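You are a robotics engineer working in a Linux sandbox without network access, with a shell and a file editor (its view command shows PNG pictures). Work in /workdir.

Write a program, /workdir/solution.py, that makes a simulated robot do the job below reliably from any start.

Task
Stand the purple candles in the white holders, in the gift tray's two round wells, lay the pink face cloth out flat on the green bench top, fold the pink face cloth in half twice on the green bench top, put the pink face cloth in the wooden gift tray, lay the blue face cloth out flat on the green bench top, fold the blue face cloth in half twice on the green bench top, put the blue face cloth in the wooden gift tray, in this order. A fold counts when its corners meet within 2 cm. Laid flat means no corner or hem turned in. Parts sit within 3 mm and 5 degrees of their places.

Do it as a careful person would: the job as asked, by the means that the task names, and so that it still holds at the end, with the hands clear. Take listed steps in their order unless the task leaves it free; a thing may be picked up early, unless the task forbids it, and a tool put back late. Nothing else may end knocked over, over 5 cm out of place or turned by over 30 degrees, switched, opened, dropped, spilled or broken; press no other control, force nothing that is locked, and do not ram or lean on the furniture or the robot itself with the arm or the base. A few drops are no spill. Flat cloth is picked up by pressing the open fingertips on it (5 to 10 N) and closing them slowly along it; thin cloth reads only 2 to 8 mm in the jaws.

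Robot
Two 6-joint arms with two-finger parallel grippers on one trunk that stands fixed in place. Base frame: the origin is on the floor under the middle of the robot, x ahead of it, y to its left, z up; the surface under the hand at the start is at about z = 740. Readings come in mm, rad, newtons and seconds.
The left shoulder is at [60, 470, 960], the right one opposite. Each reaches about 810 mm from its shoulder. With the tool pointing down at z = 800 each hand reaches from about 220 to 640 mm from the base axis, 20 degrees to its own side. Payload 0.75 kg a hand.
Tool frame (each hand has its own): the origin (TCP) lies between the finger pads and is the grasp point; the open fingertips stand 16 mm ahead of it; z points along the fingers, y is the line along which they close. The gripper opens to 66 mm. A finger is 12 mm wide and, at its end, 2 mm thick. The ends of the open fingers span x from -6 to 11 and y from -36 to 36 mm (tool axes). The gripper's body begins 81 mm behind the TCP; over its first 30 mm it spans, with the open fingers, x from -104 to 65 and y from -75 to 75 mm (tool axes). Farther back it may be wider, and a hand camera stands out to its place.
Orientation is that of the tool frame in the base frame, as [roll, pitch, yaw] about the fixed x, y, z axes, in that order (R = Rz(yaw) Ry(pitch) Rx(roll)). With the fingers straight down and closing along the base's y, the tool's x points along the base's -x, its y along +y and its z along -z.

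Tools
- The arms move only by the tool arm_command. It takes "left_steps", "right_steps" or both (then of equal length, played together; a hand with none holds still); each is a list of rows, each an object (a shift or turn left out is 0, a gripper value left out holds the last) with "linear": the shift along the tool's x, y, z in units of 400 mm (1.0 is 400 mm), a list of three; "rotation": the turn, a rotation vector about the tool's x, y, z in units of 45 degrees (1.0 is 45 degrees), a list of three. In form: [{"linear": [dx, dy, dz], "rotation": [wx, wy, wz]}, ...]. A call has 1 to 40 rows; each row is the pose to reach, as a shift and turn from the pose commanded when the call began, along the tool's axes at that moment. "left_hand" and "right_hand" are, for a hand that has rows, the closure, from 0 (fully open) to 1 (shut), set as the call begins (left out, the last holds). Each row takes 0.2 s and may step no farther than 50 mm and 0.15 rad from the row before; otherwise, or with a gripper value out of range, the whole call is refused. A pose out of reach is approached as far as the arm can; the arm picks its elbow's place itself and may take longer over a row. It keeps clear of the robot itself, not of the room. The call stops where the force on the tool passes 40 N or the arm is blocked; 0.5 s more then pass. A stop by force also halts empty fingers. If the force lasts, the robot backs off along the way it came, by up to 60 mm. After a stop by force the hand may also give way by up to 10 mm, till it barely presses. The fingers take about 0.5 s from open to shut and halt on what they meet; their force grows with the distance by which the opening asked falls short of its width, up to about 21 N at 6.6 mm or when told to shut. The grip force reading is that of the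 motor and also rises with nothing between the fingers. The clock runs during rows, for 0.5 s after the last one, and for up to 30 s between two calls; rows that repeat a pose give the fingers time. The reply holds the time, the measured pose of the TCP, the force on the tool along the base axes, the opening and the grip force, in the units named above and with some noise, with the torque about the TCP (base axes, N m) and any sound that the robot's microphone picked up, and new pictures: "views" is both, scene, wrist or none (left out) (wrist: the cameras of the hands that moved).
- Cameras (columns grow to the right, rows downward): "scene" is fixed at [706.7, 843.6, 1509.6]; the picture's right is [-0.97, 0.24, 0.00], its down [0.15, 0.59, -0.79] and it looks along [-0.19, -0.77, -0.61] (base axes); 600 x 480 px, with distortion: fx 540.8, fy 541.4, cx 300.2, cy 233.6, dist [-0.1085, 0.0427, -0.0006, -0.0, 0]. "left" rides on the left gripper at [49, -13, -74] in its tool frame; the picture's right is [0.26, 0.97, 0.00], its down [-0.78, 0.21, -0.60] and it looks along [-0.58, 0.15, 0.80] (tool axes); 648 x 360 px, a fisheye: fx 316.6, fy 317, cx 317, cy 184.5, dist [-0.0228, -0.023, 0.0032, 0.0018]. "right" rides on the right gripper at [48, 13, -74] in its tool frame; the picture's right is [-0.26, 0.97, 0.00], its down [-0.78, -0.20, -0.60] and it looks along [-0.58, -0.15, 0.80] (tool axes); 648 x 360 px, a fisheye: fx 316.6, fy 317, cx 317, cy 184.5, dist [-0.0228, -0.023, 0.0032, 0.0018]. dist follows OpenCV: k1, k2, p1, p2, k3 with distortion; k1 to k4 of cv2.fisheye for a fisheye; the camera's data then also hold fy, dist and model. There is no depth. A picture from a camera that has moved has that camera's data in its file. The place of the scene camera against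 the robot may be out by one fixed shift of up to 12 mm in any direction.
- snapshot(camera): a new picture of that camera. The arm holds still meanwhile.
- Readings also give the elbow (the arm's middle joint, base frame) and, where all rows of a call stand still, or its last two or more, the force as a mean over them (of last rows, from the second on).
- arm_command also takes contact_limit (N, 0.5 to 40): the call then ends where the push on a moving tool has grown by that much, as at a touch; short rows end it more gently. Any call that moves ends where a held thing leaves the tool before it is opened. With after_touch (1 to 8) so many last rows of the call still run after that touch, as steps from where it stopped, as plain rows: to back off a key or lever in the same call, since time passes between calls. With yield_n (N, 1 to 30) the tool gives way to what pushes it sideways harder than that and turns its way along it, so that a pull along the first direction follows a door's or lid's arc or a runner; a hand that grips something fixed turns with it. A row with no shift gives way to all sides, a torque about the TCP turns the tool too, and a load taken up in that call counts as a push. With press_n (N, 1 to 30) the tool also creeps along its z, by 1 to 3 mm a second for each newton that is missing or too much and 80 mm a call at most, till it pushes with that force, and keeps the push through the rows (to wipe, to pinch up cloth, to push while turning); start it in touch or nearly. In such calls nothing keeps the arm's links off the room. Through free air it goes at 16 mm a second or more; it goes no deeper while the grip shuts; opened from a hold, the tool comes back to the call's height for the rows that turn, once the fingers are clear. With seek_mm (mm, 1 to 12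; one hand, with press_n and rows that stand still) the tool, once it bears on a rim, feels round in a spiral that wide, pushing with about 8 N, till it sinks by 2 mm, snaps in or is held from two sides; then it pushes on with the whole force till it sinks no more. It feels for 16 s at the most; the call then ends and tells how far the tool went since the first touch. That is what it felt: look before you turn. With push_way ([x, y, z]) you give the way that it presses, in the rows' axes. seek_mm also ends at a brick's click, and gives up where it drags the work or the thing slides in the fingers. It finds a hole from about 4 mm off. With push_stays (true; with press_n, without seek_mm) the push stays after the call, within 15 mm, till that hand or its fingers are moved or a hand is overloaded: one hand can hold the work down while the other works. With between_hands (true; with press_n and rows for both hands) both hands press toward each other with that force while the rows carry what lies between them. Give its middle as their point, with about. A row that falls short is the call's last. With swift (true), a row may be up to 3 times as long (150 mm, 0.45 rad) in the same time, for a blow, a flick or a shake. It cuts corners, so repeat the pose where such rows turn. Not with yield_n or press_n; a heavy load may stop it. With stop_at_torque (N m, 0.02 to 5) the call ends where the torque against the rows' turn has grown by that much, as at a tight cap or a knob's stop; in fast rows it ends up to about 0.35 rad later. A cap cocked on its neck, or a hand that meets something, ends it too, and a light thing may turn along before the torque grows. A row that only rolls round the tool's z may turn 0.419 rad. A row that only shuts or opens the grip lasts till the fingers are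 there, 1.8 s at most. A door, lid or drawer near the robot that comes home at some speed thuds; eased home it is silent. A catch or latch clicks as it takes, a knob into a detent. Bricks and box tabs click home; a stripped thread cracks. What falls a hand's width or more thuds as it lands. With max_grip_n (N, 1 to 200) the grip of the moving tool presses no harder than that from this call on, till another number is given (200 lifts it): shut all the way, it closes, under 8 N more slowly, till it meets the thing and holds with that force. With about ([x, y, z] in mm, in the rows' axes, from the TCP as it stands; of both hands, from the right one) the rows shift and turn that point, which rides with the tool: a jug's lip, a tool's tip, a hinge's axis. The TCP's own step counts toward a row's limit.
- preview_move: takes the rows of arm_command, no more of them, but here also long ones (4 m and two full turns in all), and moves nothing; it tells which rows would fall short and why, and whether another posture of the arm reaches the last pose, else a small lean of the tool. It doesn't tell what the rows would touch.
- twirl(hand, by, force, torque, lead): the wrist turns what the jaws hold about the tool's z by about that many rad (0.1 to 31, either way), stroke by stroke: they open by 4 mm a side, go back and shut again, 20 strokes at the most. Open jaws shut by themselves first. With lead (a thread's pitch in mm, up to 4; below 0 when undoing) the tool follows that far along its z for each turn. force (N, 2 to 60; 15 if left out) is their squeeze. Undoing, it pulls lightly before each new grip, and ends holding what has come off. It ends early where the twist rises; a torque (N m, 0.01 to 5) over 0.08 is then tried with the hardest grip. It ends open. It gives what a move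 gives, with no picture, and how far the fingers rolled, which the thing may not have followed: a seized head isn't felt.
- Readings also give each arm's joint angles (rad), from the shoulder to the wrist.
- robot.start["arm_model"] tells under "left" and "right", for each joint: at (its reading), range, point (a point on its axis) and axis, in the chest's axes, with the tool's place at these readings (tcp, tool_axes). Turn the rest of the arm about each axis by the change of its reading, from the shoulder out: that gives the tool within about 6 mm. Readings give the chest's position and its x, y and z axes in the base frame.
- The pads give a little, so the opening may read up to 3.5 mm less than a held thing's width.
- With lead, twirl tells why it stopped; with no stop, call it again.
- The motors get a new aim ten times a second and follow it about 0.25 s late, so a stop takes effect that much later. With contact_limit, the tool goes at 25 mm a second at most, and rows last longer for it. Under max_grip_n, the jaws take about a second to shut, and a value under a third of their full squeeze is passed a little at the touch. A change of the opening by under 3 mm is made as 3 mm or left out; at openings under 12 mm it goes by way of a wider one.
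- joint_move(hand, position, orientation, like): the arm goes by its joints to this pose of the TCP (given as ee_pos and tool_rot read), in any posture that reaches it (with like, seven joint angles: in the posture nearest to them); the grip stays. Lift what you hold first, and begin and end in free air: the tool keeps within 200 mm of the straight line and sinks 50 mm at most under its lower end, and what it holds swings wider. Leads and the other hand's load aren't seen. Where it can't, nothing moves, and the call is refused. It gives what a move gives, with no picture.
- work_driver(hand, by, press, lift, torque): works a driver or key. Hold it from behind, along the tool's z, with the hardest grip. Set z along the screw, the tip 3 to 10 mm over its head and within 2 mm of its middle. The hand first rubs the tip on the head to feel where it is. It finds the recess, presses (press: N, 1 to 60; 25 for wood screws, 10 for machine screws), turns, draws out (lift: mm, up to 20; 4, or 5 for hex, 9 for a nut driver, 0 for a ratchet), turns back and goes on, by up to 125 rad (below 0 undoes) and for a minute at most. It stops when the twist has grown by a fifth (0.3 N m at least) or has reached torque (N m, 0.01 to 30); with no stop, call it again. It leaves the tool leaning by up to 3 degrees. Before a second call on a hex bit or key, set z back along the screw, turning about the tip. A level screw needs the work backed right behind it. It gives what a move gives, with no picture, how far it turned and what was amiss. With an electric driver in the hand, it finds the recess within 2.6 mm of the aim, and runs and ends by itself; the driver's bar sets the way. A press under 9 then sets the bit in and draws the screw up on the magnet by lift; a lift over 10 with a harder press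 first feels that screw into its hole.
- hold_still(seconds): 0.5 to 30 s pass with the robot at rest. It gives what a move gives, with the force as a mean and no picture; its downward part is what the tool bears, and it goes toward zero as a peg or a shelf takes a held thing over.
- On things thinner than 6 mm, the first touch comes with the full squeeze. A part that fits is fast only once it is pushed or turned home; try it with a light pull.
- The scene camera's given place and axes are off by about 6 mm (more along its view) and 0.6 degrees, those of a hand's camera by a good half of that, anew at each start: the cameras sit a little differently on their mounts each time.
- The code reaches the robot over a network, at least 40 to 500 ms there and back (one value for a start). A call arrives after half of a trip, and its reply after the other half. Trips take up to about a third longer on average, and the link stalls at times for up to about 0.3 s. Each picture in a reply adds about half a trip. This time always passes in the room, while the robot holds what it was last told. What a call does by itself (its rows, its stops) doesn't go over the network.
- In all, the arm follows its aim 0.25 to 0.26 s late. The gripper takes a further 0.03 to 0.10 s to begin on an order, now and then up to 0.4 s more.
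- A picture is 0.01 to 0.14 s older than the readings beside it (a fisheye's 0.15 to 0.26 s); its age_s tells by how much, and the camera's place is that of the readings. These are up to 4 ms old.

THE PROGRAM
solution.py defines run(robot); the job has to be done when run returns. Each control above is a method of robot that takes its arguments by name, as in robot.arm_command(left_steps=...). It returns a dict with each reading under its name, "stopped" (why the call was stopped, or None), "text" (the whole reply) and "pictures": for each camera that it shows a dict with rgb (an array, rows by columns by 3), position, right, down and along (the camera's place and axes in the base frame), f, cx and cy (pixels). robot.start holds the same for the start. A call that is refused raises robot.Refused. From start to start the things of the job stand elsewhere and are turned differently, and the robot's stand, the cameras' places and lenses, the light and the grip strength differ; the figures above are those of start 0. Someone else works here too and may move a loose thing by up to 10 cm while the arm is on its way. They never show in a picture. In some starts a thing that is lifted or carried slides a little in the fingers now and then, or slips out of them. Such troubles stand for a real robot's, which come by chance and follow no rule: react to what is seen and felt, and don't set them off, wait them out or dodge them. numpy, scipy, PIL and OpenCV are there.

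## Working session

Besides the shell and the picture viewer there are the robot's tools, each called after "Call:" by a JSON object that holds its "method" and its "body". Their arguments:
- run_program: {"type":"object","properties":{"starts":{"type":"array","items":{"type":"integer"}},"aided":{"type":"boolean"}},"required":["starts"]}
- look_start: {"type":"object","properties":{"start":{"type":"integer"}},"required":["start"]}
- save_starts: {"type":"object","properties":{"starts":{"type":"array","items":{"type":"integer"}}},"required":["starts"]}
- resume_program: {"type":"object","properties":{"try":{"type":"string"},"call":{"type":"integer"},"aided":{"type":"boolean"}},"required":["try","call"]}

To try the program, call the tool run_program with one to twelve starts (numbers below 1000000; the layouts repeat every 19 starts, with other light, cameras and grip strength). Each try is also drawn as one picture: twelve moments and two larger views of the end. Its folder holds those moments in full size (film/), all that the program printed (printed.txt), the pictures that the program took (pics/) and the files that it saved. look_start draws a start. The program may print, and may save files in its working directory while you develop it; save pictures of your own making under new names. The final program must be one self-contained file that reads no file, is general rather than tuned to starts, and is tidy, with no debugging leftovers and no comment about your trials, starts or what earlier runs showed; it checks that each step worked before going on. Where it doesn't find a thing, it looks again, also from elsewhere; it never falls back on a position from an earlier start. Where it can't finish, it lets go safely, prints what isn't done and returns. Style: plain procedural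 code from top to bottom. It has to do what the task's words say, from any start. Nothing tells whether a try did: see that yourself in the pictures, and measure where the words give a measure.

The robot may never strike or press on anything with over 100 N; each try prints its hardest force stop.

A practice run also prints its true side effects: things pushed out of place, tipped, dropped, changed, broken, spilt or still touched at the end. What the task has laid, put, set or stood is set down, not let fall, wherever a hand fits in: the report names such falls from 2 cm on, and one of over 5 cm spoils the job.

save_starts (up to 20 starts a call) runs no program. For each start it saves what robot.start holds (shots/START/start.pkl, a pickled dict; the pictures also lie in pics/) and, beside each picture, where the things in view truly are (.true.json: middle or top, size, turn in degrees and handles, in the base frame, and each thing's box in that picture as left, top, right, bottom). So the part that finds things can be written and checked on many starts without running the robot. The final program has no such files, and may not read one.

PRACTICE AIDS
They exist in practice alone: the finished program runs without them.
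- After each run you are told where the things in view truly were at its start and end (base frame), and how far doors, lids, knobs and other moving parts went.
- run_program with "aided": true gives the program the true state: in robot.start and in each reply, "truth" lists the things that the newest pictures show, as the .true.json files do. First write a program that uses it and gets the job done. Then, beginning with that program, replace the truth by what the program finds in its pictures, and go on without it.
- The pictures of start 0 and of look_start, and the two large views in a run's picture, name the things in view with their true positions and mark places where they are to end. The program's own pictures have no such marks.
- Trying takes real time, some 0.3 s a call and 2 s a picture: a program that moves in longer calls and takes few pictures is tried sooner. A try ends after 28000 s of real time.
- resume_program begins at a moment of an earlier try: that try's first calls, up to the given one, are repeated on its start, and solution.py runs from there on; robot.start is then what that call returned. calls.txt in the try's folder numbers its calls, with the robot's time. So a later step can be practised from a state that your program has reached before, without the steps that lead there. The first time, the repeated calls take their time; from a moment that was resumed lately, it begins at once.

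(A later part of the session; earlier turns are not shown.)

Call:
{"method": "run_program", "body": {"starts": [20,35,36,100,114,134,138,143,144,146,164,176], "aided": true}}

```text
start 20: the program ran to its end; ended at 930 s after 396 calls; force stops 2, the hardest at 40 N; side effects: none; picture: runs/036_start20/film.png
truly, at the start (base frame, mm): white votive holder middle [304.0, 125.0, 764.0], turned 178.0 degrees; purple votive candle middle [358.0, -108.0, 774.0], turned 140.0 degrees; white votive holder middle [469.0, -126.0, 764.0], turned -1.0 degrees; purple votive candle middle [313.0, -25.0, 774.0], turned -24.0 degrees; pink face cloth middle [372.0, 292.0, 758.0], its own corners [[366.0, 367.0, 743.0], [330.0, 258.0, 743.0], [375.0, 246.0, 754.0], [463.0, 382.0, 743.0]], 40% lying open; green bench top top [599.0, -5.0, 740.0], turned -90.0 degrees; wooden gift tray top [526.0, -290.0, 745.0], turned -90.0 degrees; blue face cloth middle [604.0, 311.0, 766.0], its own corners [[610.0, 375.0, 743.0], [606.0, 272.0, 743.0], [566.0, 199.0, 747.0], [657.0, 304.0, 768.0]], 25% lying open; wooden gift tray middle [494.0, -290.0, 757.0], turned -90.0 degrees; lantern knob middle [359.0, 490.0, 754.0], turned 90.0 degrees
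truly, at the end (base frame, mm): white votive holder middle [329.0, -247.0, 769.0], turned 132.0 degrees; purple votive candle middle [329.0, -330.0, 785.0], turned 94.0 degrees; white votive holder middle [328.0, -331.0, 769.0], turned -43.0 degrees; purple votive candle middle [330.0, -247.0, 785.0], turned -79.0 degrees; pink face cloth middle [567.0, -275.0, 760.0], its own corners [[521.0, -330.0, 773.0], [520.0, -330.0, 748.0], [516.0, -334.0, 754.0], [522.0, -343.0, 758.0]], 26% lying open; green bench top top [599.0, -5.0, 740.0], turned -90.0 degrees; wooden gift tray top [525.0, -290.0, 745.0], turned -90.0 degrees; blue face cloth middle [604.0, 311.0, 766.0], its own corners [[610.0, 375.0, 743.0], [606.0, 272.0, 743.0], [566.0, 199.0, 747.0], [657.0, 304.0, 768.0]], 25% lying open; lantern knob middle [359.0, 490.0, 754.0], turned 90.0 degrees; wooden gift tray middle [493.0, -290.0, 757.0], turned -90.0 degrees; cream pillar candle middle [359.0, 565.0, 778.0], turned -90.0 degrees
real 2459 s

start 35: the program ran to its end; ended at 979 s after 445 calls; force stops 2, the hardest at 48 N; side effects: none; picture: runs/036_start35/film.png
truly, at the start (base frame, mm): white votive holder middle [338.0, 57.0, 764.0], turned 52.0 degrees; purple votive candle middle [510.0, 112.0, 774.0], turned -19.0 degrees; white votive holder middle [384.0, -31.0, 764.0], turned 87.0 degrees; purple votive candle middle [429.0, 201.0, 774.0], turned -79.0 degrees; pink face cloth middle [363.0, 393.0, 755.0], its own corners [[363.0, 477.0, 743.0], [320.0, 363.0, 743.0], [416.0, 256.0, 743.0], [463.0, 499.0, 743.0]], 54% lying open; green bench top top [599.0, 95.0, 740.0], turned -90.0 degrees; wooden gift tray top [526.0, -190.0, 745.0], turned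 -90.0 degrees; blue face cloth middle [582.0, 364.0, 768.0], its own corners [[601.0, 438.0, 745.0], [569.0, 343.0, 745.0], [511.0, 282.0, 743.0], [624.0, 326.0, 771.0]], 20% lying open; wooden gift tray middle [494.0, -190.0, 757.0], turned -90.0 degrees; lantern knob middle [359.0, 590.0, 754.0], turned 90.0 degrees; cream pillar candle middle [359.0, 665.0, 778.0], turned -90.0 degrees; lantern roof middle [519.0, 655.0, 776.0], turned -90.0 degrees
truly, at the end (base frame, mm): white votive holder middle [331.0, -143.0, 769.0], turned -16.0 degrees; purple votive candle middle [331.0, -144.0, 785.0], turned -90.0 degrees; white votive holder middle [331.0, -224.0, 769.0], turned 35.0 degrees; purple votive candle middle [332.0, -224.0, 785.0], turned -164.0 degrees; pink face cloth middle [598.0, -184.0, 762.0], its own corners [[541.0, -237.0, 754.0], [534.0, -236.0, 778.0], [553.0, -253.0, 748.0], [543.0, -220.0, 750.0]], 24% lying open; green bench top top [599.0, 95.0, 740.0], turned -90.0 degrees; blue face cloth middle [582.0, 364.0, 768.0], its own corners [[601.0, 438.0, 745.0], [569.0, 343.0, 745.0], [511.0, 282.0, 743.0], [624.0, 325.0, 771.0]], 20% lying open; wooden gift tray middle [496.0, -184.0, 757.0], turned -90.0 degrees
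real 2513 s

start 36: the program ran to its end; ended at 978 s after 406 calls; force stops 5, the hardest at 50 N; side effects: none; picture: runs/036_start36/film.png
truly, at the start (base frame, mm): white votive holder middle [315.0, 69.0, 764.0], turned 60.0 degrees; purple votive candle middle [393.0, 123.0, 774.0], turned -20.0 degrees; white votive holder middle [423.0, -70.0, 764.0], turned -92.0 degrees; purple votive candle middle [511.0, 41.0, 774.0], turned 150.0 degrees; pink face cloth middle [355.0, 257.0, 759.0], its own corners [[367.0, 346.0, 743.0], [315.0, 248.0, 743.0], [373.0, 248.0, 764.0], [450.0, 345.0, 743.0]], 39% lying open; green bench top top [599.0, -5.0, 740.0], turned -90.0 degrees; wooden gift tray top [526.0, -290.0, 745.0], turned -90.0 degrees; blue face cloth middle [594.0, 289.0, 766.0], its own corners [[612.0, 362.0, 745.0], [577.0, 269.0, 744.0], [516.0, 211.0, 743.0], [653.0, 259.0, 743.0]], 21% lying open; lantern knob middle [359.0, 490.0, 754.0], turned 90.0 degrees; wooden gift tray middle [494.0, -290.0, 757.0], turned -90.0 degrees; cream pillar candle middle [359.0, 565.0, 778.0], turned -90.0 degrees; lantern roof middle [519.0, 555.0, 776.0], turned -90.0 degrees
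truly, at the end (base frame, mm): white votive holder middle [332.0, -248.0, 769.0], turned -6.0 degrees; purple votive candle middle [332.0, -333.0, 785.0], turned -84.0 degrees; white votive holder middle [332.0, -333.0, 769.0], turned -140.0 degrees; purple votive candle middle [333.0, -248.0, 785.0], turned 103.0 degrees; pink face cloth middle [386.0, 170.0, 754.0], its own corners [[400.0, 327.0, 770.0], [427.0, 80.0, 755.0], [386.0, 75.0, 743.0], [458.0, 106.0, 754.0]], 32% lying open; green bench top top [599.0, -5.0, 740.0], turned -90.0 degrees; wooden gift tray top [527.0, -290.0, 745.0], turned -90.0 degrees; blue face cloth middle [594.0, 289.0, 766.0], its own corners [[612.0, 362.0, 745.0], [577.0, 269.0, 744.0], [516.0, 211.0, 743.0], [653.0, 259.0, 743.0]], 21% lying open; lantern knob middle [359.0, 490.0, 754.0], turned 90.0 degrees; wooden gift tray middle [495.0, -290.0, 757.0], turned -90.0 degrees; cream pillar candle middle [359.0, 565.0, 778.0], turned -90.0 degrees
real 2608 s

start 100: the program ran to its end; ended at 938 s after 412 calls; force stops 1, the hardest at 40 N; side effects: none; picture: runs/036_start100/film.png
truly, at the start (base frame, mm): white votive holder middle [306.0, 31.0, 764.0], turned 41.0 degrees; purple votive candle middle [371.0, 124.0, 774.0], turned -75.0 degrees; white votive holder middle [413.0, -148.0, 764.0], turned 163.0 degrees; purple votive candle middle [307.0, 127.0, 774.0], turned 167.0 degrees; pink face cloth middle [384.0, 289.0, 757.0], its own corners [[363.0, 370.0, 743.0], [357.0, 247.0, 742.0], [399.0, 262.0, 782.0], [455.0, 393.0, 743.0]], 43% lying open; green bench top top [599.0, -5.0, 740.0], turned -90.0 degrees; wooden gift tray top [526.0, -290.0, 745.0], turned -90.0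 degrees; blue face cloth middle [623.0, 293.0, 767.0], its own corners [[606.0, 365.0, 745.0], [619.0, 266.0, 744.0], [599.0, 188.0, 743.0], [684.0, 288.0, 747.0]], 20% lying open; lantern knob middle [359.0, 490.0, 754.0], turned 90.0 degrees; wooden gift tray middle [494.0, -290.0, 757.0], turned -90.0 degrees; cream pillar candle middle [359.0, 565.0, 778.0], turned -90.0 degrees; lantern roof middle [519.0, 555.0, 776.0], turned -90.0 degrees
truly, at the end (base frame, mm): white votive holder middle [329.0, -247.0, 769.0], turned -19.0 degrees; purple votive candle middle [331.0, -332.0, 785.0], turned -149.0 degrees; white votive holder middle [330.0, -332.0, 769.0], turned 107.0 degrees; purple votive candle middle [330.0, -247.0, 785.0], turned 100.0 degrees; pink face cloth middle [585.0, -291.0, 757.0], its own corners [[531.0, -355.0, 749.0], [543.0, -371.0, 760.0], [537.0, -360.0, 759.0], [526.0, -344.0, 770.0]], 27% lying open; green bench top top [599.0, -5.0, 740.0], turned -90.0 degrees; wooden gift tray top [526.0, -290.0, 745.0], turned -90.0 degrees; blue face cloth middle [623.0, 293.0, 767.0], its own corners [[606.0, 365.0, 745.0], [619.0, 266.0, 744.0], [599.0, 188.0, 743.0], [684.0, 288.0, 747.0]], 20% lying open; lantern knob middle [359.0, 490.0, 754.0], turned 90.0 degrees; wooden gift tray middle [494.0, -290.0, 757.0], turned -90.0 degrees; cream pillar candle middle [359.0, 565.0, 778.0], turned -90.0 degrees
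real 2511 s

start 114: the program ran to its end; ended at 807 s after 380 calls; force stops 3, the hardest at 40 N; side effects: none; picture: runs/036_start114/film.png
truly, at the start (base frame, mm): white votive holder middle [331.0, 32.0, 764.0], turned -83.0 degrees; purple votive candle middle [387.0, 139.0, 774.0], turned 161.0 degrees; white votive holder middle [456.0, -109.0, 764.0], turned 68.0 degrees; purple votive candle middle [367.0, -56.0, 774.0], turned 115.0 degrees; pink face cloth middle [356.0, 273.0, 757.0], its own corners [[355.0, 360.0, 743.0], [314.0, 243.0, 743.0], [354.0, 227.0, 757.0], [446.0, 385.0, 743.0]], 44% lying open; green bench top top [599.0, -5.0, 740.0], turned -90.0 degrees; wooden gift tray top [526.0, -290.0, 745.0], turned -90.0 degrees; blue face cloth middle [626.0, 234.0, 768.0], its own corners [[625.0, 303.0, 743.0], [617.0, 196.0, 744.0], [596.0, 134.0, 743.0], [679.0, 230.0, 754.0]], 20% lying open; wooden gift tray middle [494.0, -290.0, 757.0], turned -90.0 degrees; lantern knob middle [359.0, 490.0, 754.0], turned 90.0 degrees
truly, at the end (base frame, mm): white votive holder middle [330.0, -249.0, 769.0], turned -148.0 degrees; purple votive candle middle [330.0, -250.0, 785.0], turned 80.0 degrees; white votive holder middle [330.0, -333.0, 769.0], turned 24.0 degrees; purple votive candle middle [331.0, -333.0, 785.0], turned 61.0 degrees; pink face cloth middle [584.0, -291.0, 757.0], its own corners [[531.0, -335.0, 767.0], [522.0, -362.0, 749.0], [535.0, -372.0, 754.0], [535.0, -348.0, 761.0]], 30% lying open; green bench top top [599.0, -5.0, 740.0], turned -90.0 degrees; wooden gift tray top [526.0, -293.0, 745.0], turned -90.0 degrees; blue face cloth middle [626.0, 234.0, 768.0], its own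 corners [[625.0, 303.0, 743.0], [617.0, 196.0, 744.0], [596.0, 134.0, 743.0], [679.0, 230.0, 754.0]], 20% lying open; lantern knob middle [359.0, 490.0, 754.0], turned 90.0 degrees; wooden gift tray middle [494.0, -292.0, 757.0], turned -90.0 degrees
real 2202 s

start 134: the program ran to its end; ended at 932 s after 396 calls; force stops 6, the hardest at 40 N; side effects: none; picture: runs/036_start134/film.png
truly, at the start (base frame, mm): white votive holder middle [304.0, 125.0, 764.0], turned 178.0 degrees; purple votive candle middle [358.0, -108.0, 774.0], turned 140.0 degrees; white votive holder middle [469.0, -126.0, 764.0], turned -1.0 degrees; purple votive candle middle [313.0, -25.0, 774.0], turned -24.0 degrees; pink face cloth middle [372.0, 292.0, 758.0], its own corners [[366.0, 367.0, 743.0], [330.0, 258.0, 743.0], [375.0, 246.0, 754.0], [463.0, 382.0, 743.0]], 40% lying open; green bench top top [599.0, -5.0, 740.0], turned -90.0 degrees; wooden gift tray top [526.0, -290.0, 745.0], turned -90.0 degrees; blue face cloth middle [604.0, 311.0, 766.0], its own corners [[610.0, 375.0, 743.0], [606.0, 272.0, 743.0], [566.0, 199.0, 747.0], [657.0, 304.0, 768.0]], 25% lying open; wooden gift tray middle [494.0, -290.0, 757.0], turned -90.0 degrees
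truly, at the end (base frame, mm): white votive holder middle [328.0, -247.0, 769.0], turned 128.0 degrees; purple votive candle middle [329.0, -330.0, 785.0], turned 82.0 degrees; white votive holder middle [330.0, -331.0, 769.0], turned -47.0 degrees; purple votive candle middle [328.0, -247.0, 785.0], turned -81.0 degrees; pink face cloth middle [575.0, -276.0, 759.0], its own corners [[515.0, -344.0, 749.0], [531.0, -323.0, 770.0], [536.0, -333.0, 771.0], [534.0, -357.0, 754.0]], 29% lying open; green bench top top [599.0, -5.0, 740.0], turned -90.0 degrees; wooden gift tray top [525.0, -290.0, 745.0], turned -90.0 degrees; blue face cloth middle [604.0, 311.0, 766.0], its own corners [[610.0, 375.0, 743.0], [606.0, 272.0, 743.0], [565.0, 199.0, 748.0], [657.0, 304.0, 768.0]], 25% lying open; lantern knob middle [359.0, 490.0, 754.0], turned 90.0 degrees; wooden gift tray middle [493.0, -290.0, 757.0], turned -90.0 degrees; cream pillar candle middle [359.0, 565.0, 778.0], turned -90.0 degrees
real 2555 s

start 138: the program ran to its end; ended at 973 s after 417 calls; force stops 5, the hardest at 40 N; side effects: none; picture: runs/036_start138/film.png
truly, at the start (base frame, mm): white votive holder middle [306.0, 31.0, 764.0], turned 41.0 degrees; purple votive candle middle [371.0, 124.0, 774.0], turned -75.0 degrees; white votive holder middle [413.0, -148.0, 764.0], turned 163.0 degrees; purple votive candle middle [307.0, 127.0, 774.0], turned 167.0 degrees; pink face cloth middle [385.0, 288.0, 757.0], its own corners [[363.0, 370.0, 743.0], [357.0, 247.0, 742.0], [399.0, 262.0, 782.0], [455.0, 393.0, 743.0]], 43% lying open; green bench top top [599.0, -5.0, 740.0], turned -90.0 degrees; wooden gift tray top [526.0, -290.0, 745.0], turned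 -90.0 degrees; blue face cloth middle [623.0, 292.0, 767.0], its own corners [[606.0, 364.0, 745.0], [620.0, 266.0, 744.0], [599.0, 188.0, 743.0], [684.0, 288.0, 747.0]], 20% lying open; wooden gift tray middle [494.0, -290.0, 757.0], turned -90.0 degrees; lantern knob middle [359.0, 490.0, 754.0], turned 90.0 degrees; cream pillar candle middle [359.0, 565.0, 778.0], turned -90.0 degrees
truly, at the end (base frame, mm): white votive holder middle [328.0, -247.0, 769.0], turned -14.0 degrees; purple votive candle middle [329.0, -333.0, 785.0], turned -150.0 degrees; white votive holder middle [328.0, -333.0, 769.0], turned 117.0 degrees; purple votive candle middle [328.0, -248.0, 785.0], turned 100.0 degrees; pink face cloth middle [407.0, -28.0, 745.0], its own corners [[536.0, -49.0, 749.0], [284.0, -55.0, 762.0], [283.0, 80.0, 752.0], [536.0, 82.0, 748.0]], 76% lying open; green bench top top [599.0, -5.0, 740.0], turned -90.0 degrees; wooden gift tray top [525.0, -291.0, 745.0], turned -90.0 degrees; blue face cloth middle [623.0, 292.0, 767.0], its own corners [[606.0, 364.0, 745.0], [620.0, 266.0, 744.0], [599.0, 188.0, 743.0], [684.0, 288.0, 747.0]], 20% lying open; lantern knob middle [359.0, 490.0, 754.0], turned 90.0 degrees; wooden gift tray middle [493.0, -291.0, 757.0], turned -90.0 degrees; cream pillar candle middle [359.0, 565.0, 778.0], turned -90.0 degrees
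real 2450 s

start 143: the program ran to its end; ended at 958 s after 404 calls; force stops 3, the hardest at 42 N; side effects: none; picture: runs/036_start143/film.png
truly, at the start (base frame, mm): white votive holder middle [519.0, 174.0, 764.0], turned -175.0 degrees; purple votive candle middle [508.0, 54.0, 774.0], turned 124.0 degrees; white votive holder middle [326.0, -73.0, 764.0], turned 160.0 degrees; purple votive candle middle [313.0, 164.0, 774.0], turned -113.0 degrees; pink face cloth middle [397.0, 334.0, 757.0], its own corners [[397.0, 430.0, 743.0], [354.0, 312.0, 743.0], [409.0, 326.0, 773.0], [492.0, 419.0, 743.0]], 40% lying open; green bench top top [599.0, 45.0, 740.0], turned -90.0 degrees; wooden gift tray top [526.0, -240.0, 745.0], turned -90.0 degrees; blue face cloth middle [597.0, 275.0, 766.0], its own corners [[602.0, 346.0, 743.0], [591.0, 242.0, 743.0], [563.0, 161.0, 743.0], [652.0, 270.0, 761.0]], 22% lying open; wooden gift tray middle [494.0, -240.0, 757.0], turned -90.0 degrees; lantern knob middle [359.0, 540.0, 754.0], turned 90.0 degrees; cream pillar candle middle [359.0, 615.0, 778.0], turned -90.0 degrees
truly, at the end (base frame, mm): white votive holder middle [330.0, -196.0, 769.0], turned 45.0 degrees; purple votive candle middle [329.0, -197.0, 785.0], turned 75.0 degrees; white votive holder middle [330.0, -282.0, 769.0], turned 105.0 degrees; purple votive candle middle [330.0, -282.0, 785.0], turned 174.0 degrees; pink face cloth middle [373.0, 18.0, 751.0], its own corners [[368.0, 40.0, 743.0], [525.0, 81.0, 749.0], [278.0, 142.0, 743.0], [297.0, -79.0, 802.0]], 61% lying open; green bench top top [599.0, 45.0, 740.0], turned -90.0 degrees; wooden gift tray top [526.0, -240.0, 745.0], turned -90.0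 degrees; blue face cloth middle [594.0, 276.0, 765.0], its own corners [[602.0, 346.0, 743.0], [591.0, 242.0, 743.0], [563.0, 160.0, 746.0], [651.0, 268.0, 765.0]], 24% lying open; wooden gift tray middle [494.0, -240.0, 757.0], turned -90.0 degrees; lantern knob middle [359.0, 540.0, 754.0], turned 90.0 degrees
real 2407 s

start 144: the program ran to its end; ended at 960 s after 404 calls; force stops 1, the hardest at 40 N; side effects: none; picture: runs/036_start144/film.png
truly, at the start (base frame, mm): white votive holder middle [467.0, -49.0, 764.0], turned -84.0 degrees; purple votive candle middle [482.0, 82.0, 774.0], turned -168.0 degrees; white votive holder middle [308.0, -56.0, 764.0], turned -35.0 degrees; purple votive candle middle [412.0, 71.0, 774.0], turned 10.0 degrees; pink face cloth middle [408.0, 233.0, 758.0], its own corners [[385.0, 330.0, 743.0], [373.0, 209.0, 743.0], [422.0, 240.0, 769.0], [481.0, 349.0, 743.0]], 41% lying open; green bench top top [599.0, -5.0, 740.0], turned -90.0 degrees; wooden gift tray top [526.0, -290.0, 745.0], turned -90.0 degrees; blue face cloth middle [641.0, 277.0, 769.0], its own corners [[608.0, 341.0, 744.0], [646.0, 252.0, 744.0], [648.0, 171.0, 743.0], [690.0, 299.0, 765.0]], 20% lying open; wooden gift tray middle [494.0, -290.0, 757.0], turned -90.0 degrees
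truly, at the end (base frame, mm): white votive holder middle [328.0, -246.0, 769.0], turned -127.0 degrees; purple votive candle middle [329.0, -246.0, 785.0], turned 129.0 degrees; white votive holder middle [328.0, -330.0, 769.0], turned -96.0 degrees; purple votive candle middle [327.0, -330.0, 785.0], turned -67.0 degrees; pink face cloth middle [363.0, -25.0, 747.0], its own corners [[296.0, -148.0, 747.0], [295.0, -152.0, 755.0], [313.0, 103.0, 758.0], [312.0, 108.0, 747.0]], 51% lying open; green bench top top [599.0, -5.0, 740.0], turned -90.0 degrees; wooden gift tray top [526.0, -290.0, 745.0], turned -90.0 degrees; blue face cloth middle [641.0, 277.0, 769.0], its own corners [[608.0, 341.0, 744.0], [646.0, 252.0, 744.0], [648.0, 171.0, 743.0], [690.0, 299.0, 765.0]], 20% lying open; lantern knob middle [359.0, 490.0, 754.0], turned 90.0 degrees; wooden gift tray middle [494.0, -289.0, 757.0], turned -90.0 degrees
real 2423 s

start 146: the program ran to its end; ended at 914 s after 415 calls; force stops 2, the hardest at 40 N; side effects: none; picture: runs/036_start146/film.png
truly, at the start (base frame, mm): white votive holder middle [372.0, -47.0, 764.0], turned 134.0 degrees; purple votive candle middle [284.0, 117.0, 774.0], turned 56.0 degrees; white votive holder middle [300.0, -143.0, 764.0], turned 2.0 degrees; purple votive candle middle [484.0, 147.0, 774.0], turned -111.0 degrees; pink face cloth middle [402.0, 294.0, 755.0], its own corners [[393.0, 386.0, 743.0], [358.0, 265.0, 743.0], [465.0, 160.0, 743.0], [492.0, 406.0, 743.0]], 53% lying open; green bench top top [599.0, -5.0, 740.0], turned -90.0 degrees; wooden gift tray top [526.0, -290.0, 745.0], turned -90.0 degrees; blue face cloth middle [622.0, 258.0, 767.0], its own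 corners [[622.0, 326.0, 743.0], [619.0, 224.0, 743.0], [587.0, 146.0, 743.0], [673.0, 263.0, 763.0]], 22% lying open; lantern knob middle [359.0, 490.0, 754.0], turned 90.0 degrees; wooden gift tray middle [494.0, -290.0, 757.0], turned -90.0 degrees
truly, at the end (base frame, mm): white votive holder middle [328.0, -332.0, 769.0], turned 85.0 degrees; purple votive candle middle [330.0, -247.0, 785.0], turned -11.0 degrees; white votive holder middle [330.0, -248.0, 769.0], turned -57.0 degrees; purple votive candle middle [329.0, -332.0, 785.0], turned 178.0 degrees; pink face cloth middle [584.0, -289.0, 757.0], its own corners [[522.0, -351.0, 748.0], [530.0, -365.0, 751.0], [543.0, -361.0, 758.0], [531.0, -342.0, 768.0]], 28% lying open; green bench top top [599.0, -5.0, 740.0], turned -90.0 degrees; wooden gift tray top [526.0, -290.0, 745.0], turned -90.0 degrees; blue face cloth middle [622.0, 258.0, 767.0], its own corners [[622.0, 326.0, 743.0], [619.0, 224.0, 743.0], [587.0, 146.0, 743.0], [673.0, 263.0, 763.0]], 22% lying open; lantern knob middle [359.0, 490.0, 754.0], turned 90.0 degrees; wooden gift tray middle [494.0, -290.0, 757.0], turned -90.0 degrees; cream pillar candle middle [359.0, 565.0, 778.0], turned -90.0 degrees
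real 2271 s

start 164: the program ran to its end; ended at 933 s after 398 calls; force stops 2, the hardest at 40 N; side effects: none; picture: runs/036_start164/film.png
truly, at the start (base frame, mm): white votive holder middle [300.0, -34.0, 764.0], turned 62.0 degrees; purple votive candle middle [393.0, -145.0, 774.0], turned 133.0 degrees; white votive holder middle [524.0, -158.0, 764.0], turned -60.0 degrees; purple votive candle middle [424.0, -11.0, 774.0], turned -58.0 degrees; pink face cloth middle [387.0, 244.0, 755.0], its own corners [[368.0, 318.0, 743.0], [358.0, 207.0, 743.0], [418.0, 258.0, 750.0], [443.0, 375.0, 743.0]], 44% lying open; green bench top top [599.0, -55.0, 740.0], turned -90.0 degrees; wooden gift tray top [526.0, -340.0, 745.0], turned -90.0 degrees; blue face cloth middle [614.0, 178.0, 764.0], its own corners [[624.0, 246.0, 743.0], [615.0, 145.0, 743.0], [576.0, 66.0, 747.0], [670.0, 175.0, 765.0]], 24% lying open; wooden gift tray middle [494.0, -340.0, 757.0], turned -90.0 degrees; lantern knob middle [359.0, 440.0, 754.0], turned 90.0 degrees
truly, at the end (base frame, mm): white votive holder middle [328.0, -298.0, 769.0], turned 4.0 degrees; purple votive candle middle [330.0, -382.0, 785.0], turned 88.0 degrees; white votive holder middle [329.0, -383.0, 769.0], turned -95.0 degrees; purple votive candle middle [327.0, -299.0, 785.0], turned -114.0 degrees; pink face cloth middle [589.0, -327.0, 759.0], its own corners [[531.0, -379.0, 768.0], [543.0, -397.0, 760.0], [536.0, -399.0, 748.0], [537.0, -387.0, 748.0]], 27% lying open; green bench top top [599.0, -55.0, 740.0], turned -90.0 degrees; wooden gift tray top [526.0, -340.0, 745.0], turned -90.0 degrees; blue face cloth middle [620.0, 208.0, 764.0], its own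 corners [[625.0, 241.0, 742.0], [614.0, 141.0, 745.0], [667.0, 293.0, 743.0], [657.0, 172.0, 778.0]], 22% lying open; lantern knob middle [359.0, 440.0, 754.0], turned 90.0 degrees; cream pillar candle middle [359.0, 515.0, 778.0], turned -90.0 degrees; wooden gift tray middle [494.0, -340.0, 757.0], turned -90.0 degrees
real 2405 s

start 176: the program ran to its end; ended at 859 s after 397 calls; force stops 4, the hardest at 40 N; side effects: none; picture: runs/036_start176/film.png
truly, at the start (base frame, mm): white votive holder middle [306.0, 31.0, 764.0], turned 41.0 degrees; purple votive candle middle [371.0, 124.0, 774.0], turned -75.0 degrees; white votive holder middle [413.0, -148.0, 764.0], turned 163.0 degrees; purple votive candle middle [307.0, 127.0, 774.0], turned 167.0 degrees; pink face cloth middle [384.0, 289.0, 757.0], its own corners [[363.0, 370.0, 743.0], [357.0, 247.0, 742.0], [399.0, 262.0, 782.0], [455.0, 393.0, 743.0]], 43% lying open; green bench top top [599.0, -5.0, 740.0], turned -90.0 degrees; wooden gift tray top [526.0, -290.0, 745.0], turned -90.0 degrees; blue face cloth middle [623.0, 293.0, 767.0], its own corners [[606.0, 365.0, 745.0], [619.0, 266.0, 744.0], [599.0, 188.0, 743.0], [684.0, 288.0, 747.0]], 20% lying open; lantern knob middle [359.0, 490.0, 754.0], turned 90.0 degrees; wooden gift tray middle [494.0, -290.0, 757.0], turned -90.0 degrees; cream pillar candle middle [359.0, 565.0, 778.0], turned -90.0 degrees; lantern roof middle [519.0, 555.0, 776.0], turned -90.0 degrees; brass candle cup middle [359.0, 645.0, 756.0], turned -90.0 degrees
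truly, at the end (base frame, mm): white votive holder middle [330.0, -248.0, 769.0], turned -25.0 degrees; purple votive candle middle [330.0, -331.0, 785.0], turned -144.0 degrees; white votive holder middle [329.0, -331.0, 769.0], turned 109.0 degrees; purple votive candle middle [331.0, -249.0, 785.0], turned 98.0 degrees; pink face cloth middle [589.0, -292.0, 760.0], its own corners [[537.0, -356.0, 751.0], [530.0, -352.0, 748.0], [533.0, -347.0, 775.0], [548.0, -359.0, 758.0]], 26% lying open; green bench top top [599.0, -5.0, 740.0], turned -90.0 degrees; wooden gift tray top [526.0, -290.0, 745.0], turned -90.0 degrees; blue face cloth middle [623.0, 293.0, 767.0], its own corners [[606.0, 365.0, 745.0], [619.0, 266.0, 744.0], [599.0, 188.0, 743.0], [684.0, 288.0, 747.0]], 20% lying open; lantern knob middle [359.0, 490.0, 754.0], turned 90.0 degrees; wooden gift tray middle [494.0, -290.0, 757.0], turned -90.0 degrees; cream pillar candle middle [359.0, 565.0, 778.0], turned -90.0 degrees
real 2101 s
```

```bash
cd /workdir && ls && ls dev src && wc -l src/*.py dev/x3.py && ls runs | tail -30
```

```text
__pycache__
build.sh
dev
last.sh
pics
runs
sheet.py
shots
solution.py
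src
src_029
src_031
start0
tools_sheet.py
view
dev:
c0.py
c1.py
colours.pkl
crop.py
d.sh
e1.py
e2.py
e3.py
e4.py
f2.py
fit_tray.py
fit_views.py
fs.py
fs2.py
fs3.py
geo.py
lg.py
lib0.py
mock.py
mv.py
off.py
p5_midlift.bak
pv.py
sc.py
show.py
sm.py
states.pkl
t1.py
t10.py
t11.py
t12.py
t13.py
t14.py
t15.py
t16.py
t17.py
t18.py
t19.py
t2.py
t20.py
t21.py
t22.py
t23.py
t24.py
t25.py
t26.py
t27.py
t28.py
t29.py
t3.py
t4.py
t5.py
t6.py
t7.py
t8.py
t9.py
views.pkl
vs.py
wrap.py
x.py
x2.py
x3.py
x_mid.py

src:
p0_head.py
p1_motion.py
p2_vision.py
p3_parts.py
p4_seecloth.py
p5_cloth.py
   54 src/p0_head.py
  245 src/p1_motion.py
  331 src/p2_vision.py
  335 src/p3_parts.py
  128 src/p4_seecloth.py
  448 src/p5_cloth.py
   90 dev/x3.py
 1631 total
029_start5
029_start6
029_start7
029_start8
029_start9
030_start1
031_start20
031_start21
031_start23
031_start24
031_start26
031_start27
031_start28
031_start29
031_start31
031_start32
031_start35
031_start36
036_start100
036_start114
036_start134
036_start138
036_start143
036_start144
036_start146
036_start164
036_start176
036_start20
036_start35
036_start36
```

```bash
cd /workdir && cat src/p0_head.py src/p1_motion.py
```

```text
"""Pack the gift tray: stand the candles in their holders in the wells, then flatten, fold and pack both face cloths.

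Lengths are in mm and angles in rad. A pose is [x, y, z, yaw, lean_x, lean_y]: the TCP, the turn about the vertical
(0: the fingers close along y and the camera looks along x) and the lean of the fingers away from straight down.
"""
import itertools

import cv2
import numpy as np
from scipy.ndimage import maximum_filter1d
from scipy.optimize import least_squares
from scipy.spatial.transform import Rotation

HANDS = ('left', 'right')
SIDE = {'left': 1.0, 'right': -1.0}
TABLE = 740.0
UP = np.array([0.0, 0.0, 1.0])
FINGERTIP = np.array([3.0, 0.0, 16.0])   # middle between the fingertips, tool frame
OPEN = 66.0
WRIST_TO_TCP = 200.0
PLAY = np.array([3.3, 11.5, 0.0, 8.0, 3.0, 3.5, 3.0]) / 1000   # how far a joint's aim must lead it against friction
ARM, REACH = 605.0, 585.0                # shoulder to wrist: stretched out, and with a reserve
LOWEST_UPPER_ARM = 0.19
STAND_FRONT = 170.0
HULL = np.array([[x, y * sign, z] for sign in (-1, 1) for x, y, z in   # outermost points of a hand, tool frame
                 [(85, 25, -85), (80, 25, -115), (-104, 25, -90), (0, 75, -85), (35, 35, -200), (-35, 35, -200)]], float)

BENCH_HALF = np.array([350.0, 425.0])
TRAY_HALF = np.array([200.0, 90.0])      # tray frame: x from the wells' end to the far end, z from the bench top
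TRAY_WALL, TRAY_HEIGHT, TRAY_FLOOR = 7.0, 34.0, 5.0
BLOCK_END, BLOCK_HEIGHT = -130.0, 24.0
WELLS, WELL_RADIUS = np.array([[-165.2, -41.6], [-165.2, 41.6]]), 25.3
PARTS = {'holder': {'radius': 24.3, 'height': 48.0, 'grip': 25.0},
         'candle': {'radius': 19.3, 'height': 62.0, 'grip': 21.0}}
HOLDER_BORE, HOLDER_FLOOR = 20.3, 5.0

CLOTH, LAYER = 257.0, 5.5                # a face cloth's side and thickness
THIN = 3.6                               # a single layer reads less than this in the jaws
SPOTS = {'pink': 106.0, 'blue': -40.0}   # where along the tray each cloth is to lie
FAR_LOOK, NEAR_LOOK = (115.0, 0.0, 40), (45.0, 15.0, 16)   # distance back, distance past the place, how far to search
MOVES = 20                               # the most moves spent on one cloth

BENCH_GREEN = np.array([-0.21, 0.0, -0.21])   # logarithms of its red, green and blue, against its green
HUES = {'pink': (-14, 30, 0.10), 'purple': (38, 85, 0.20), 'blue': (105, 165, 0.16),
        'green': (180, 255, 0.13), 'wood': (-85, -38, 0.12)}

rig = {}      # the robot and, for each hand, its readings and its calibration
world = {}    # what has been found on the bench


class GiveUp(Exception):
    """A step could not be finished."""


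# ---------------------------------------------------------------- geometry

def turn(vector):
    return Rotation.from_rotvec(vector).as_matrix()


def rotation_vector(matrix):
    return Rotation.from_matrix(matrix).as_rotvec()


def heading(angle):
    return np.array([np.cos(angle), np.sin(angle)])


def bearing(vector):
    return np.arctan2(vector[1], vector[0])


def wrap(angle):
    return (angle + np.pi) % (2 * np.pi) - np.pi


def length(vector):
    return np.linalg.norm(vector, axis=-1)


def unit(vector):
    return vector / (np.linalg.norm(vector, axis=-1, keepdims=True) + 1e-9)


def turned(vector, angle):
    return turn(UP * angle)[:2, :2] @ vector


def leaning(lean):
    return turn([lean[1], -lean[0], 0.0])


def tool_axes(pose):
    return leaning(pose[4:]) @ turn(UP * pose[3]) @ np.diag([-1.0, 1.0, -1.0])


def yaw_and_lean(axes):
    lean = unit(axes[:2, 2]) * np.arccos(np.clip(-axes[2, 2], -1.0, 1.0))
    return bearing(-(leaning(-lean) @ axes)[:, 0]), lean


def wrist_offset(hand, position, axes):
    return position - WRIST_TO_TCP * axes[:, 2] - rig[hand]['shoulder']


def arm_plane(hand, position, axes):
    return turn(UP * bearing(wrist_offset(hand, position, axes)))


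def as_read(hand, pose):
    """The position and axes that the readings show when the hand truly has this pose."""
    position, axes = pose[:3] - rig[hand]['shift'], tool_axes(pose)
    return position, turn(-arm_plane(hand, position, axes) @ rig[hand]['tilt']) @ axes


def in_reach(hand, pose):
    wrist = wrist_offset(hand, *as_read(hand, pose))
    upper_arm = np.arcsin(wrist[2] / length(wrist)) + np.arccos(min(1.0, length(wrist) / ARM))
    return length(wrist) <= REACH and upper_arm >= LOWEST_UPPER_ARM


def arm_bearing(hand, xy):
    return bearing(xy[:2] - rig[hand]['shoulder'][:2])


def pose_at(hand, tip, yaw, lean=(0.0, 0.0)):
    """The pose with the fingertips at tip; the yaw is taken within the wrist's range."""
    middle = arm_bearing(hand, np.asarray(tip, float))
    pose = np.r_[tip, middle + wrap(yaw - middle), lean]
    pose[:3] -= tool_axes(pose) @ FINGERTIP
    return pose


def rolled_pose(hand, tip, yaw, lean, roll):
    """A pose that leans forward about the closing line, and is then rolled (a lean vector) as a whole."""
    return pose_at(hand, tip, *yaw_and_lean(leaning(roll) @ tool_axes(np.r_[tip, yaw, lean * heading(yaw)])))


def reaching(hand, tip, yaw, lean=(0.0, 0.0)):
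    """The pose at this lean, or leaning as much farther away from the shoulder as the reach needs."""
    outward = heading(arm_bearing(hand, np.asarray(tip, float)))
    for angle in np.arange(0.0, 1.2, 0.035):
        pose = pose_at(hand, tip, yaw, lean + angle * outward)
        if in_reach(hand, pose):
            break
    return pose


def tip_of(pose):
    return pose[:3] + tool_axes(pose) @ FINGERTIP


def shifted(pose, shift):
    return pose + np.r_[shift, 0.0, 0.0, 0.0]


def backed(pose, distance):
    return shifted(pose, -distance * tool_axes(pose)[:, 2])


# ---------------------------------------------------------------- readings and moves

def update_pose(hand):
    """Turn a hand's readings into its true pose, by its calibration."""
    arm = rig[hand]
    axes = turn(arm_plane(hand, arm['read_at'], arm['read_axes']) @ arm['tilt']) @ arm['read_axes']
    yaw, lean = yaw_and_lean(axes)
    middle = arm_bearing(hand, arm['read_at'])
    arm['axes'] = axes
    arm['pose'] = np.r_[arm['read_at'] + arm['shift'], middle + wrap(yaw - middle), lean]


def take_readings(reply):
    for hand in HANDS:
        if hand + '_ee_pos' in reply:
            arm = rig[hand]
            arm['read_at'] = np.array(reply[hand + '_ee_pos'], float)
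            arm['read_axes'] = Rotation.from_euler('xyz', reply[hand + '_tool_rot']).as_matrix()
            arm['angles'], arm['width'] = np.array(reply[hand + '_joint angles']), reply[hand + '_width']
            update_pose(hand)
    return reply


def set_up(robot):
    rig.clear()
    world.clear()
    rig.update(robot=robot, scene_shift=np.zeros(3), scene_turn=np.eye(3), cast={})
    for hand in HANDS:
        model = robot.start['arm_model'][hand]
        rig[hand] = {'model': model, 'shoulder': np.add(robot.start['chest position'], model['point'][1]),
                     'tilt': np.zeros(3), 'shift': np.zeros(3), 'mount': np.zeros(3), 'lead': np.zeros(7)}
    take_readings(robot.hold_still(seconds=0.5))
    for hand in HANDS:
        rig[hand]['sent_axes'] = rig[hand]['read_axes']


def jacobian(hand, angles):
    """The TCP's shift and turn for a turn of each joint."""
    model = rig[hand]['model']
    points, axes = np.array(model['point'] + [model['tcp']], float), np.array(model['axis'], float)
    for joint, change in enumerate(angles - model['at']):
        rotation = turn(axes[joint] * change)
        points[joint:] = points[joint] + (points[joint:] - points[joint]) @ rotation.T
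        axes[joint:] = axes[joint:] @ rotation.T
    return np.vstack([np.cross(axes, points[-1] - points[:-1]).T, axes.T])


def rows_through(hand, poses):
    """The rows that take the hand through true poses, with the aims leading the joints the way they turn."""
    arm, rows = rig[hand], []
    angles, lead, wanted, sent = arm['angles'], arm['lead'], arm['lead'], arm['sent_axes']
    weight = np.array([1.0, 1.0, 1.0, 200.0, 200.0, 200.0])
    for before, pose in zip([arm['pose']] + poses, poses):
        rates = jacobian(hand, angles)
        step = np.r_[pose[:3] - before[:3], rotation_vector(tool_axes(pose) @ tool_axes(before).T)]
        change = np.linalg.lstsq(rates * weight[:, None], step * weight, rcond=0.02)[0]
        angles, wanted = angles + change, np.clip(wanted + 8.0 * change, -PLAY, PLAY)
        lead = lead + np.clip(wanted - lead, -PLAY, PLAY)
        extra = rates @ (lead - arm['lead'])
        position, axes = as_read(hand, pose)
        axes = turn(extra[3:]) @ axes
        rows.append({'linear': (sent.T @ (position + extra[:3] - arm['read_at']) / 400.0).tolist(),
                     'rotation': (rotation_vector(sent.T @ axes @ arm['read_axes'].T @ sent) / (np.pi / 4)).tolist()})
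    arm['lead'] = lead
    return rows


def send(rows, grip, options):
    """One arm_command; grip is the opening, for all hands that have rows or by hand."""
    for hand in rows:
        options[hand + '_steps'] = rows[hand]
        opening = grip.get(hand) if isinstance(grip, dict) else grip
        if opening is not None:
            options[hand + '_hand'] = float(np.clip(1.0 - opening / OPEN, 0.0, 1.0))
    reply = take_readings(rig['robot'].arm_command(**options))
    for hand in rows:
        arm = rig[hand]
        arm['sent_axes'] = arm['sent_axes'] @ turn(np.array(rows[hand][-1]['rotation']) * np.pi / 4)
        if 'measured' in (reply['stopped'] or '') or length(rotation_vector(arm['sent_axes'].T @ arm['read_axes'])) > 0.12:
            arm['sent_axes'], arm['lead'] = arm['read_axes'], np.zeros(7)
    return reply


def move(paths, speed=190.0, grip=None, rest=0, views=None, **options):
    """Move hands together through lists of poses of equal length; speed (mm/s) may be given for each leg."""
    hands = list(paths)
    legs = np.array([[rig[hand]['pose']] + list(paths[hand]) for hand in hands]).transpose(1, 0, 2)
    speeds = np.broadcast_to(speed, len(legs) - 1)
    steps = []
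    for start, end, leg_speed in zip(legs, legs[1:], speeds):
        swing = np.abs(end[:, 3] - start[:, 3]) + length(end[:, 4:] - start[:, 4:])
        count = int(np.ceil(max(length(end[:, :3] - start[:, :3]).max() / (0.2 * leg_speed), swing.max() / 0.12, 1)))
        steps += [start + (end - start) * k / count for k in range(1, count + 1)]
    steps += [steps[-1]] * max(rest, 2 - len(steps))
    for first in range(0, len(steps), 40):
        part = steps[first:first + 40]
        rows = {hand: rows_through(hand, [step[k] for step in part]) for k, hand in enumerate(hands)}
        last = {'views': views} if views and first + 40 >= len(steps) else {}
        reply = send(rows, grip, {**options, **last})
        if reply['stopped']:
            break
    return reply


def go(hand, *poses, **options):
    return move({hand: poses}, **options)


def stay(hands, rows=2, grip=None, **options):
    """Keep the commanded poses while the fingers move or the tool presses."""
    still = [{'linear': [0.0, 0.0, 0.0], 'rotation': [0.0, 0.0, 0.0]}] * rows
    return send({hand: still for hand in hands}, grip, options)


def raised(hand, height):
    """The hand's present pose with the fingertips at least this high over the bench."""
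    pose = rig[hand]['pose']
    tip = tip_of(pose)
    return pose if tip[2] >= TABLE + height else reaching(hand, at_height(tip[:2], height), pose[3], pose[4:])


def parking_pose(hand):
    """Turned in along the stand, where the arm hides nothing of the bench."""
    yaw = -1.25 * SIDE[hand]
    return pose_at(hand, at_height(rig[hand]['shoulder'][:2] + 200.0 * heading(yaw), 250.0), yaw)


def park(hands=HANDS, views=None):
    """Lift the hands and take them out of the scene camera's way."""
    def away():
        return [hand for hand in hands if length(rig[hand]['pose'][:3] - parking_pose(hand)[:3]) > 45.0]

    reply = move({hand: [raised(hand, 130.0), parking_pose(hand)] for hand in away() or hands[:1]}, views=views)
    for height in (130.0, 60.0):
        for hand in away():
            reply = go(hand, raised(hand, height), parking_pose(hand), views=views)
    return reply
```

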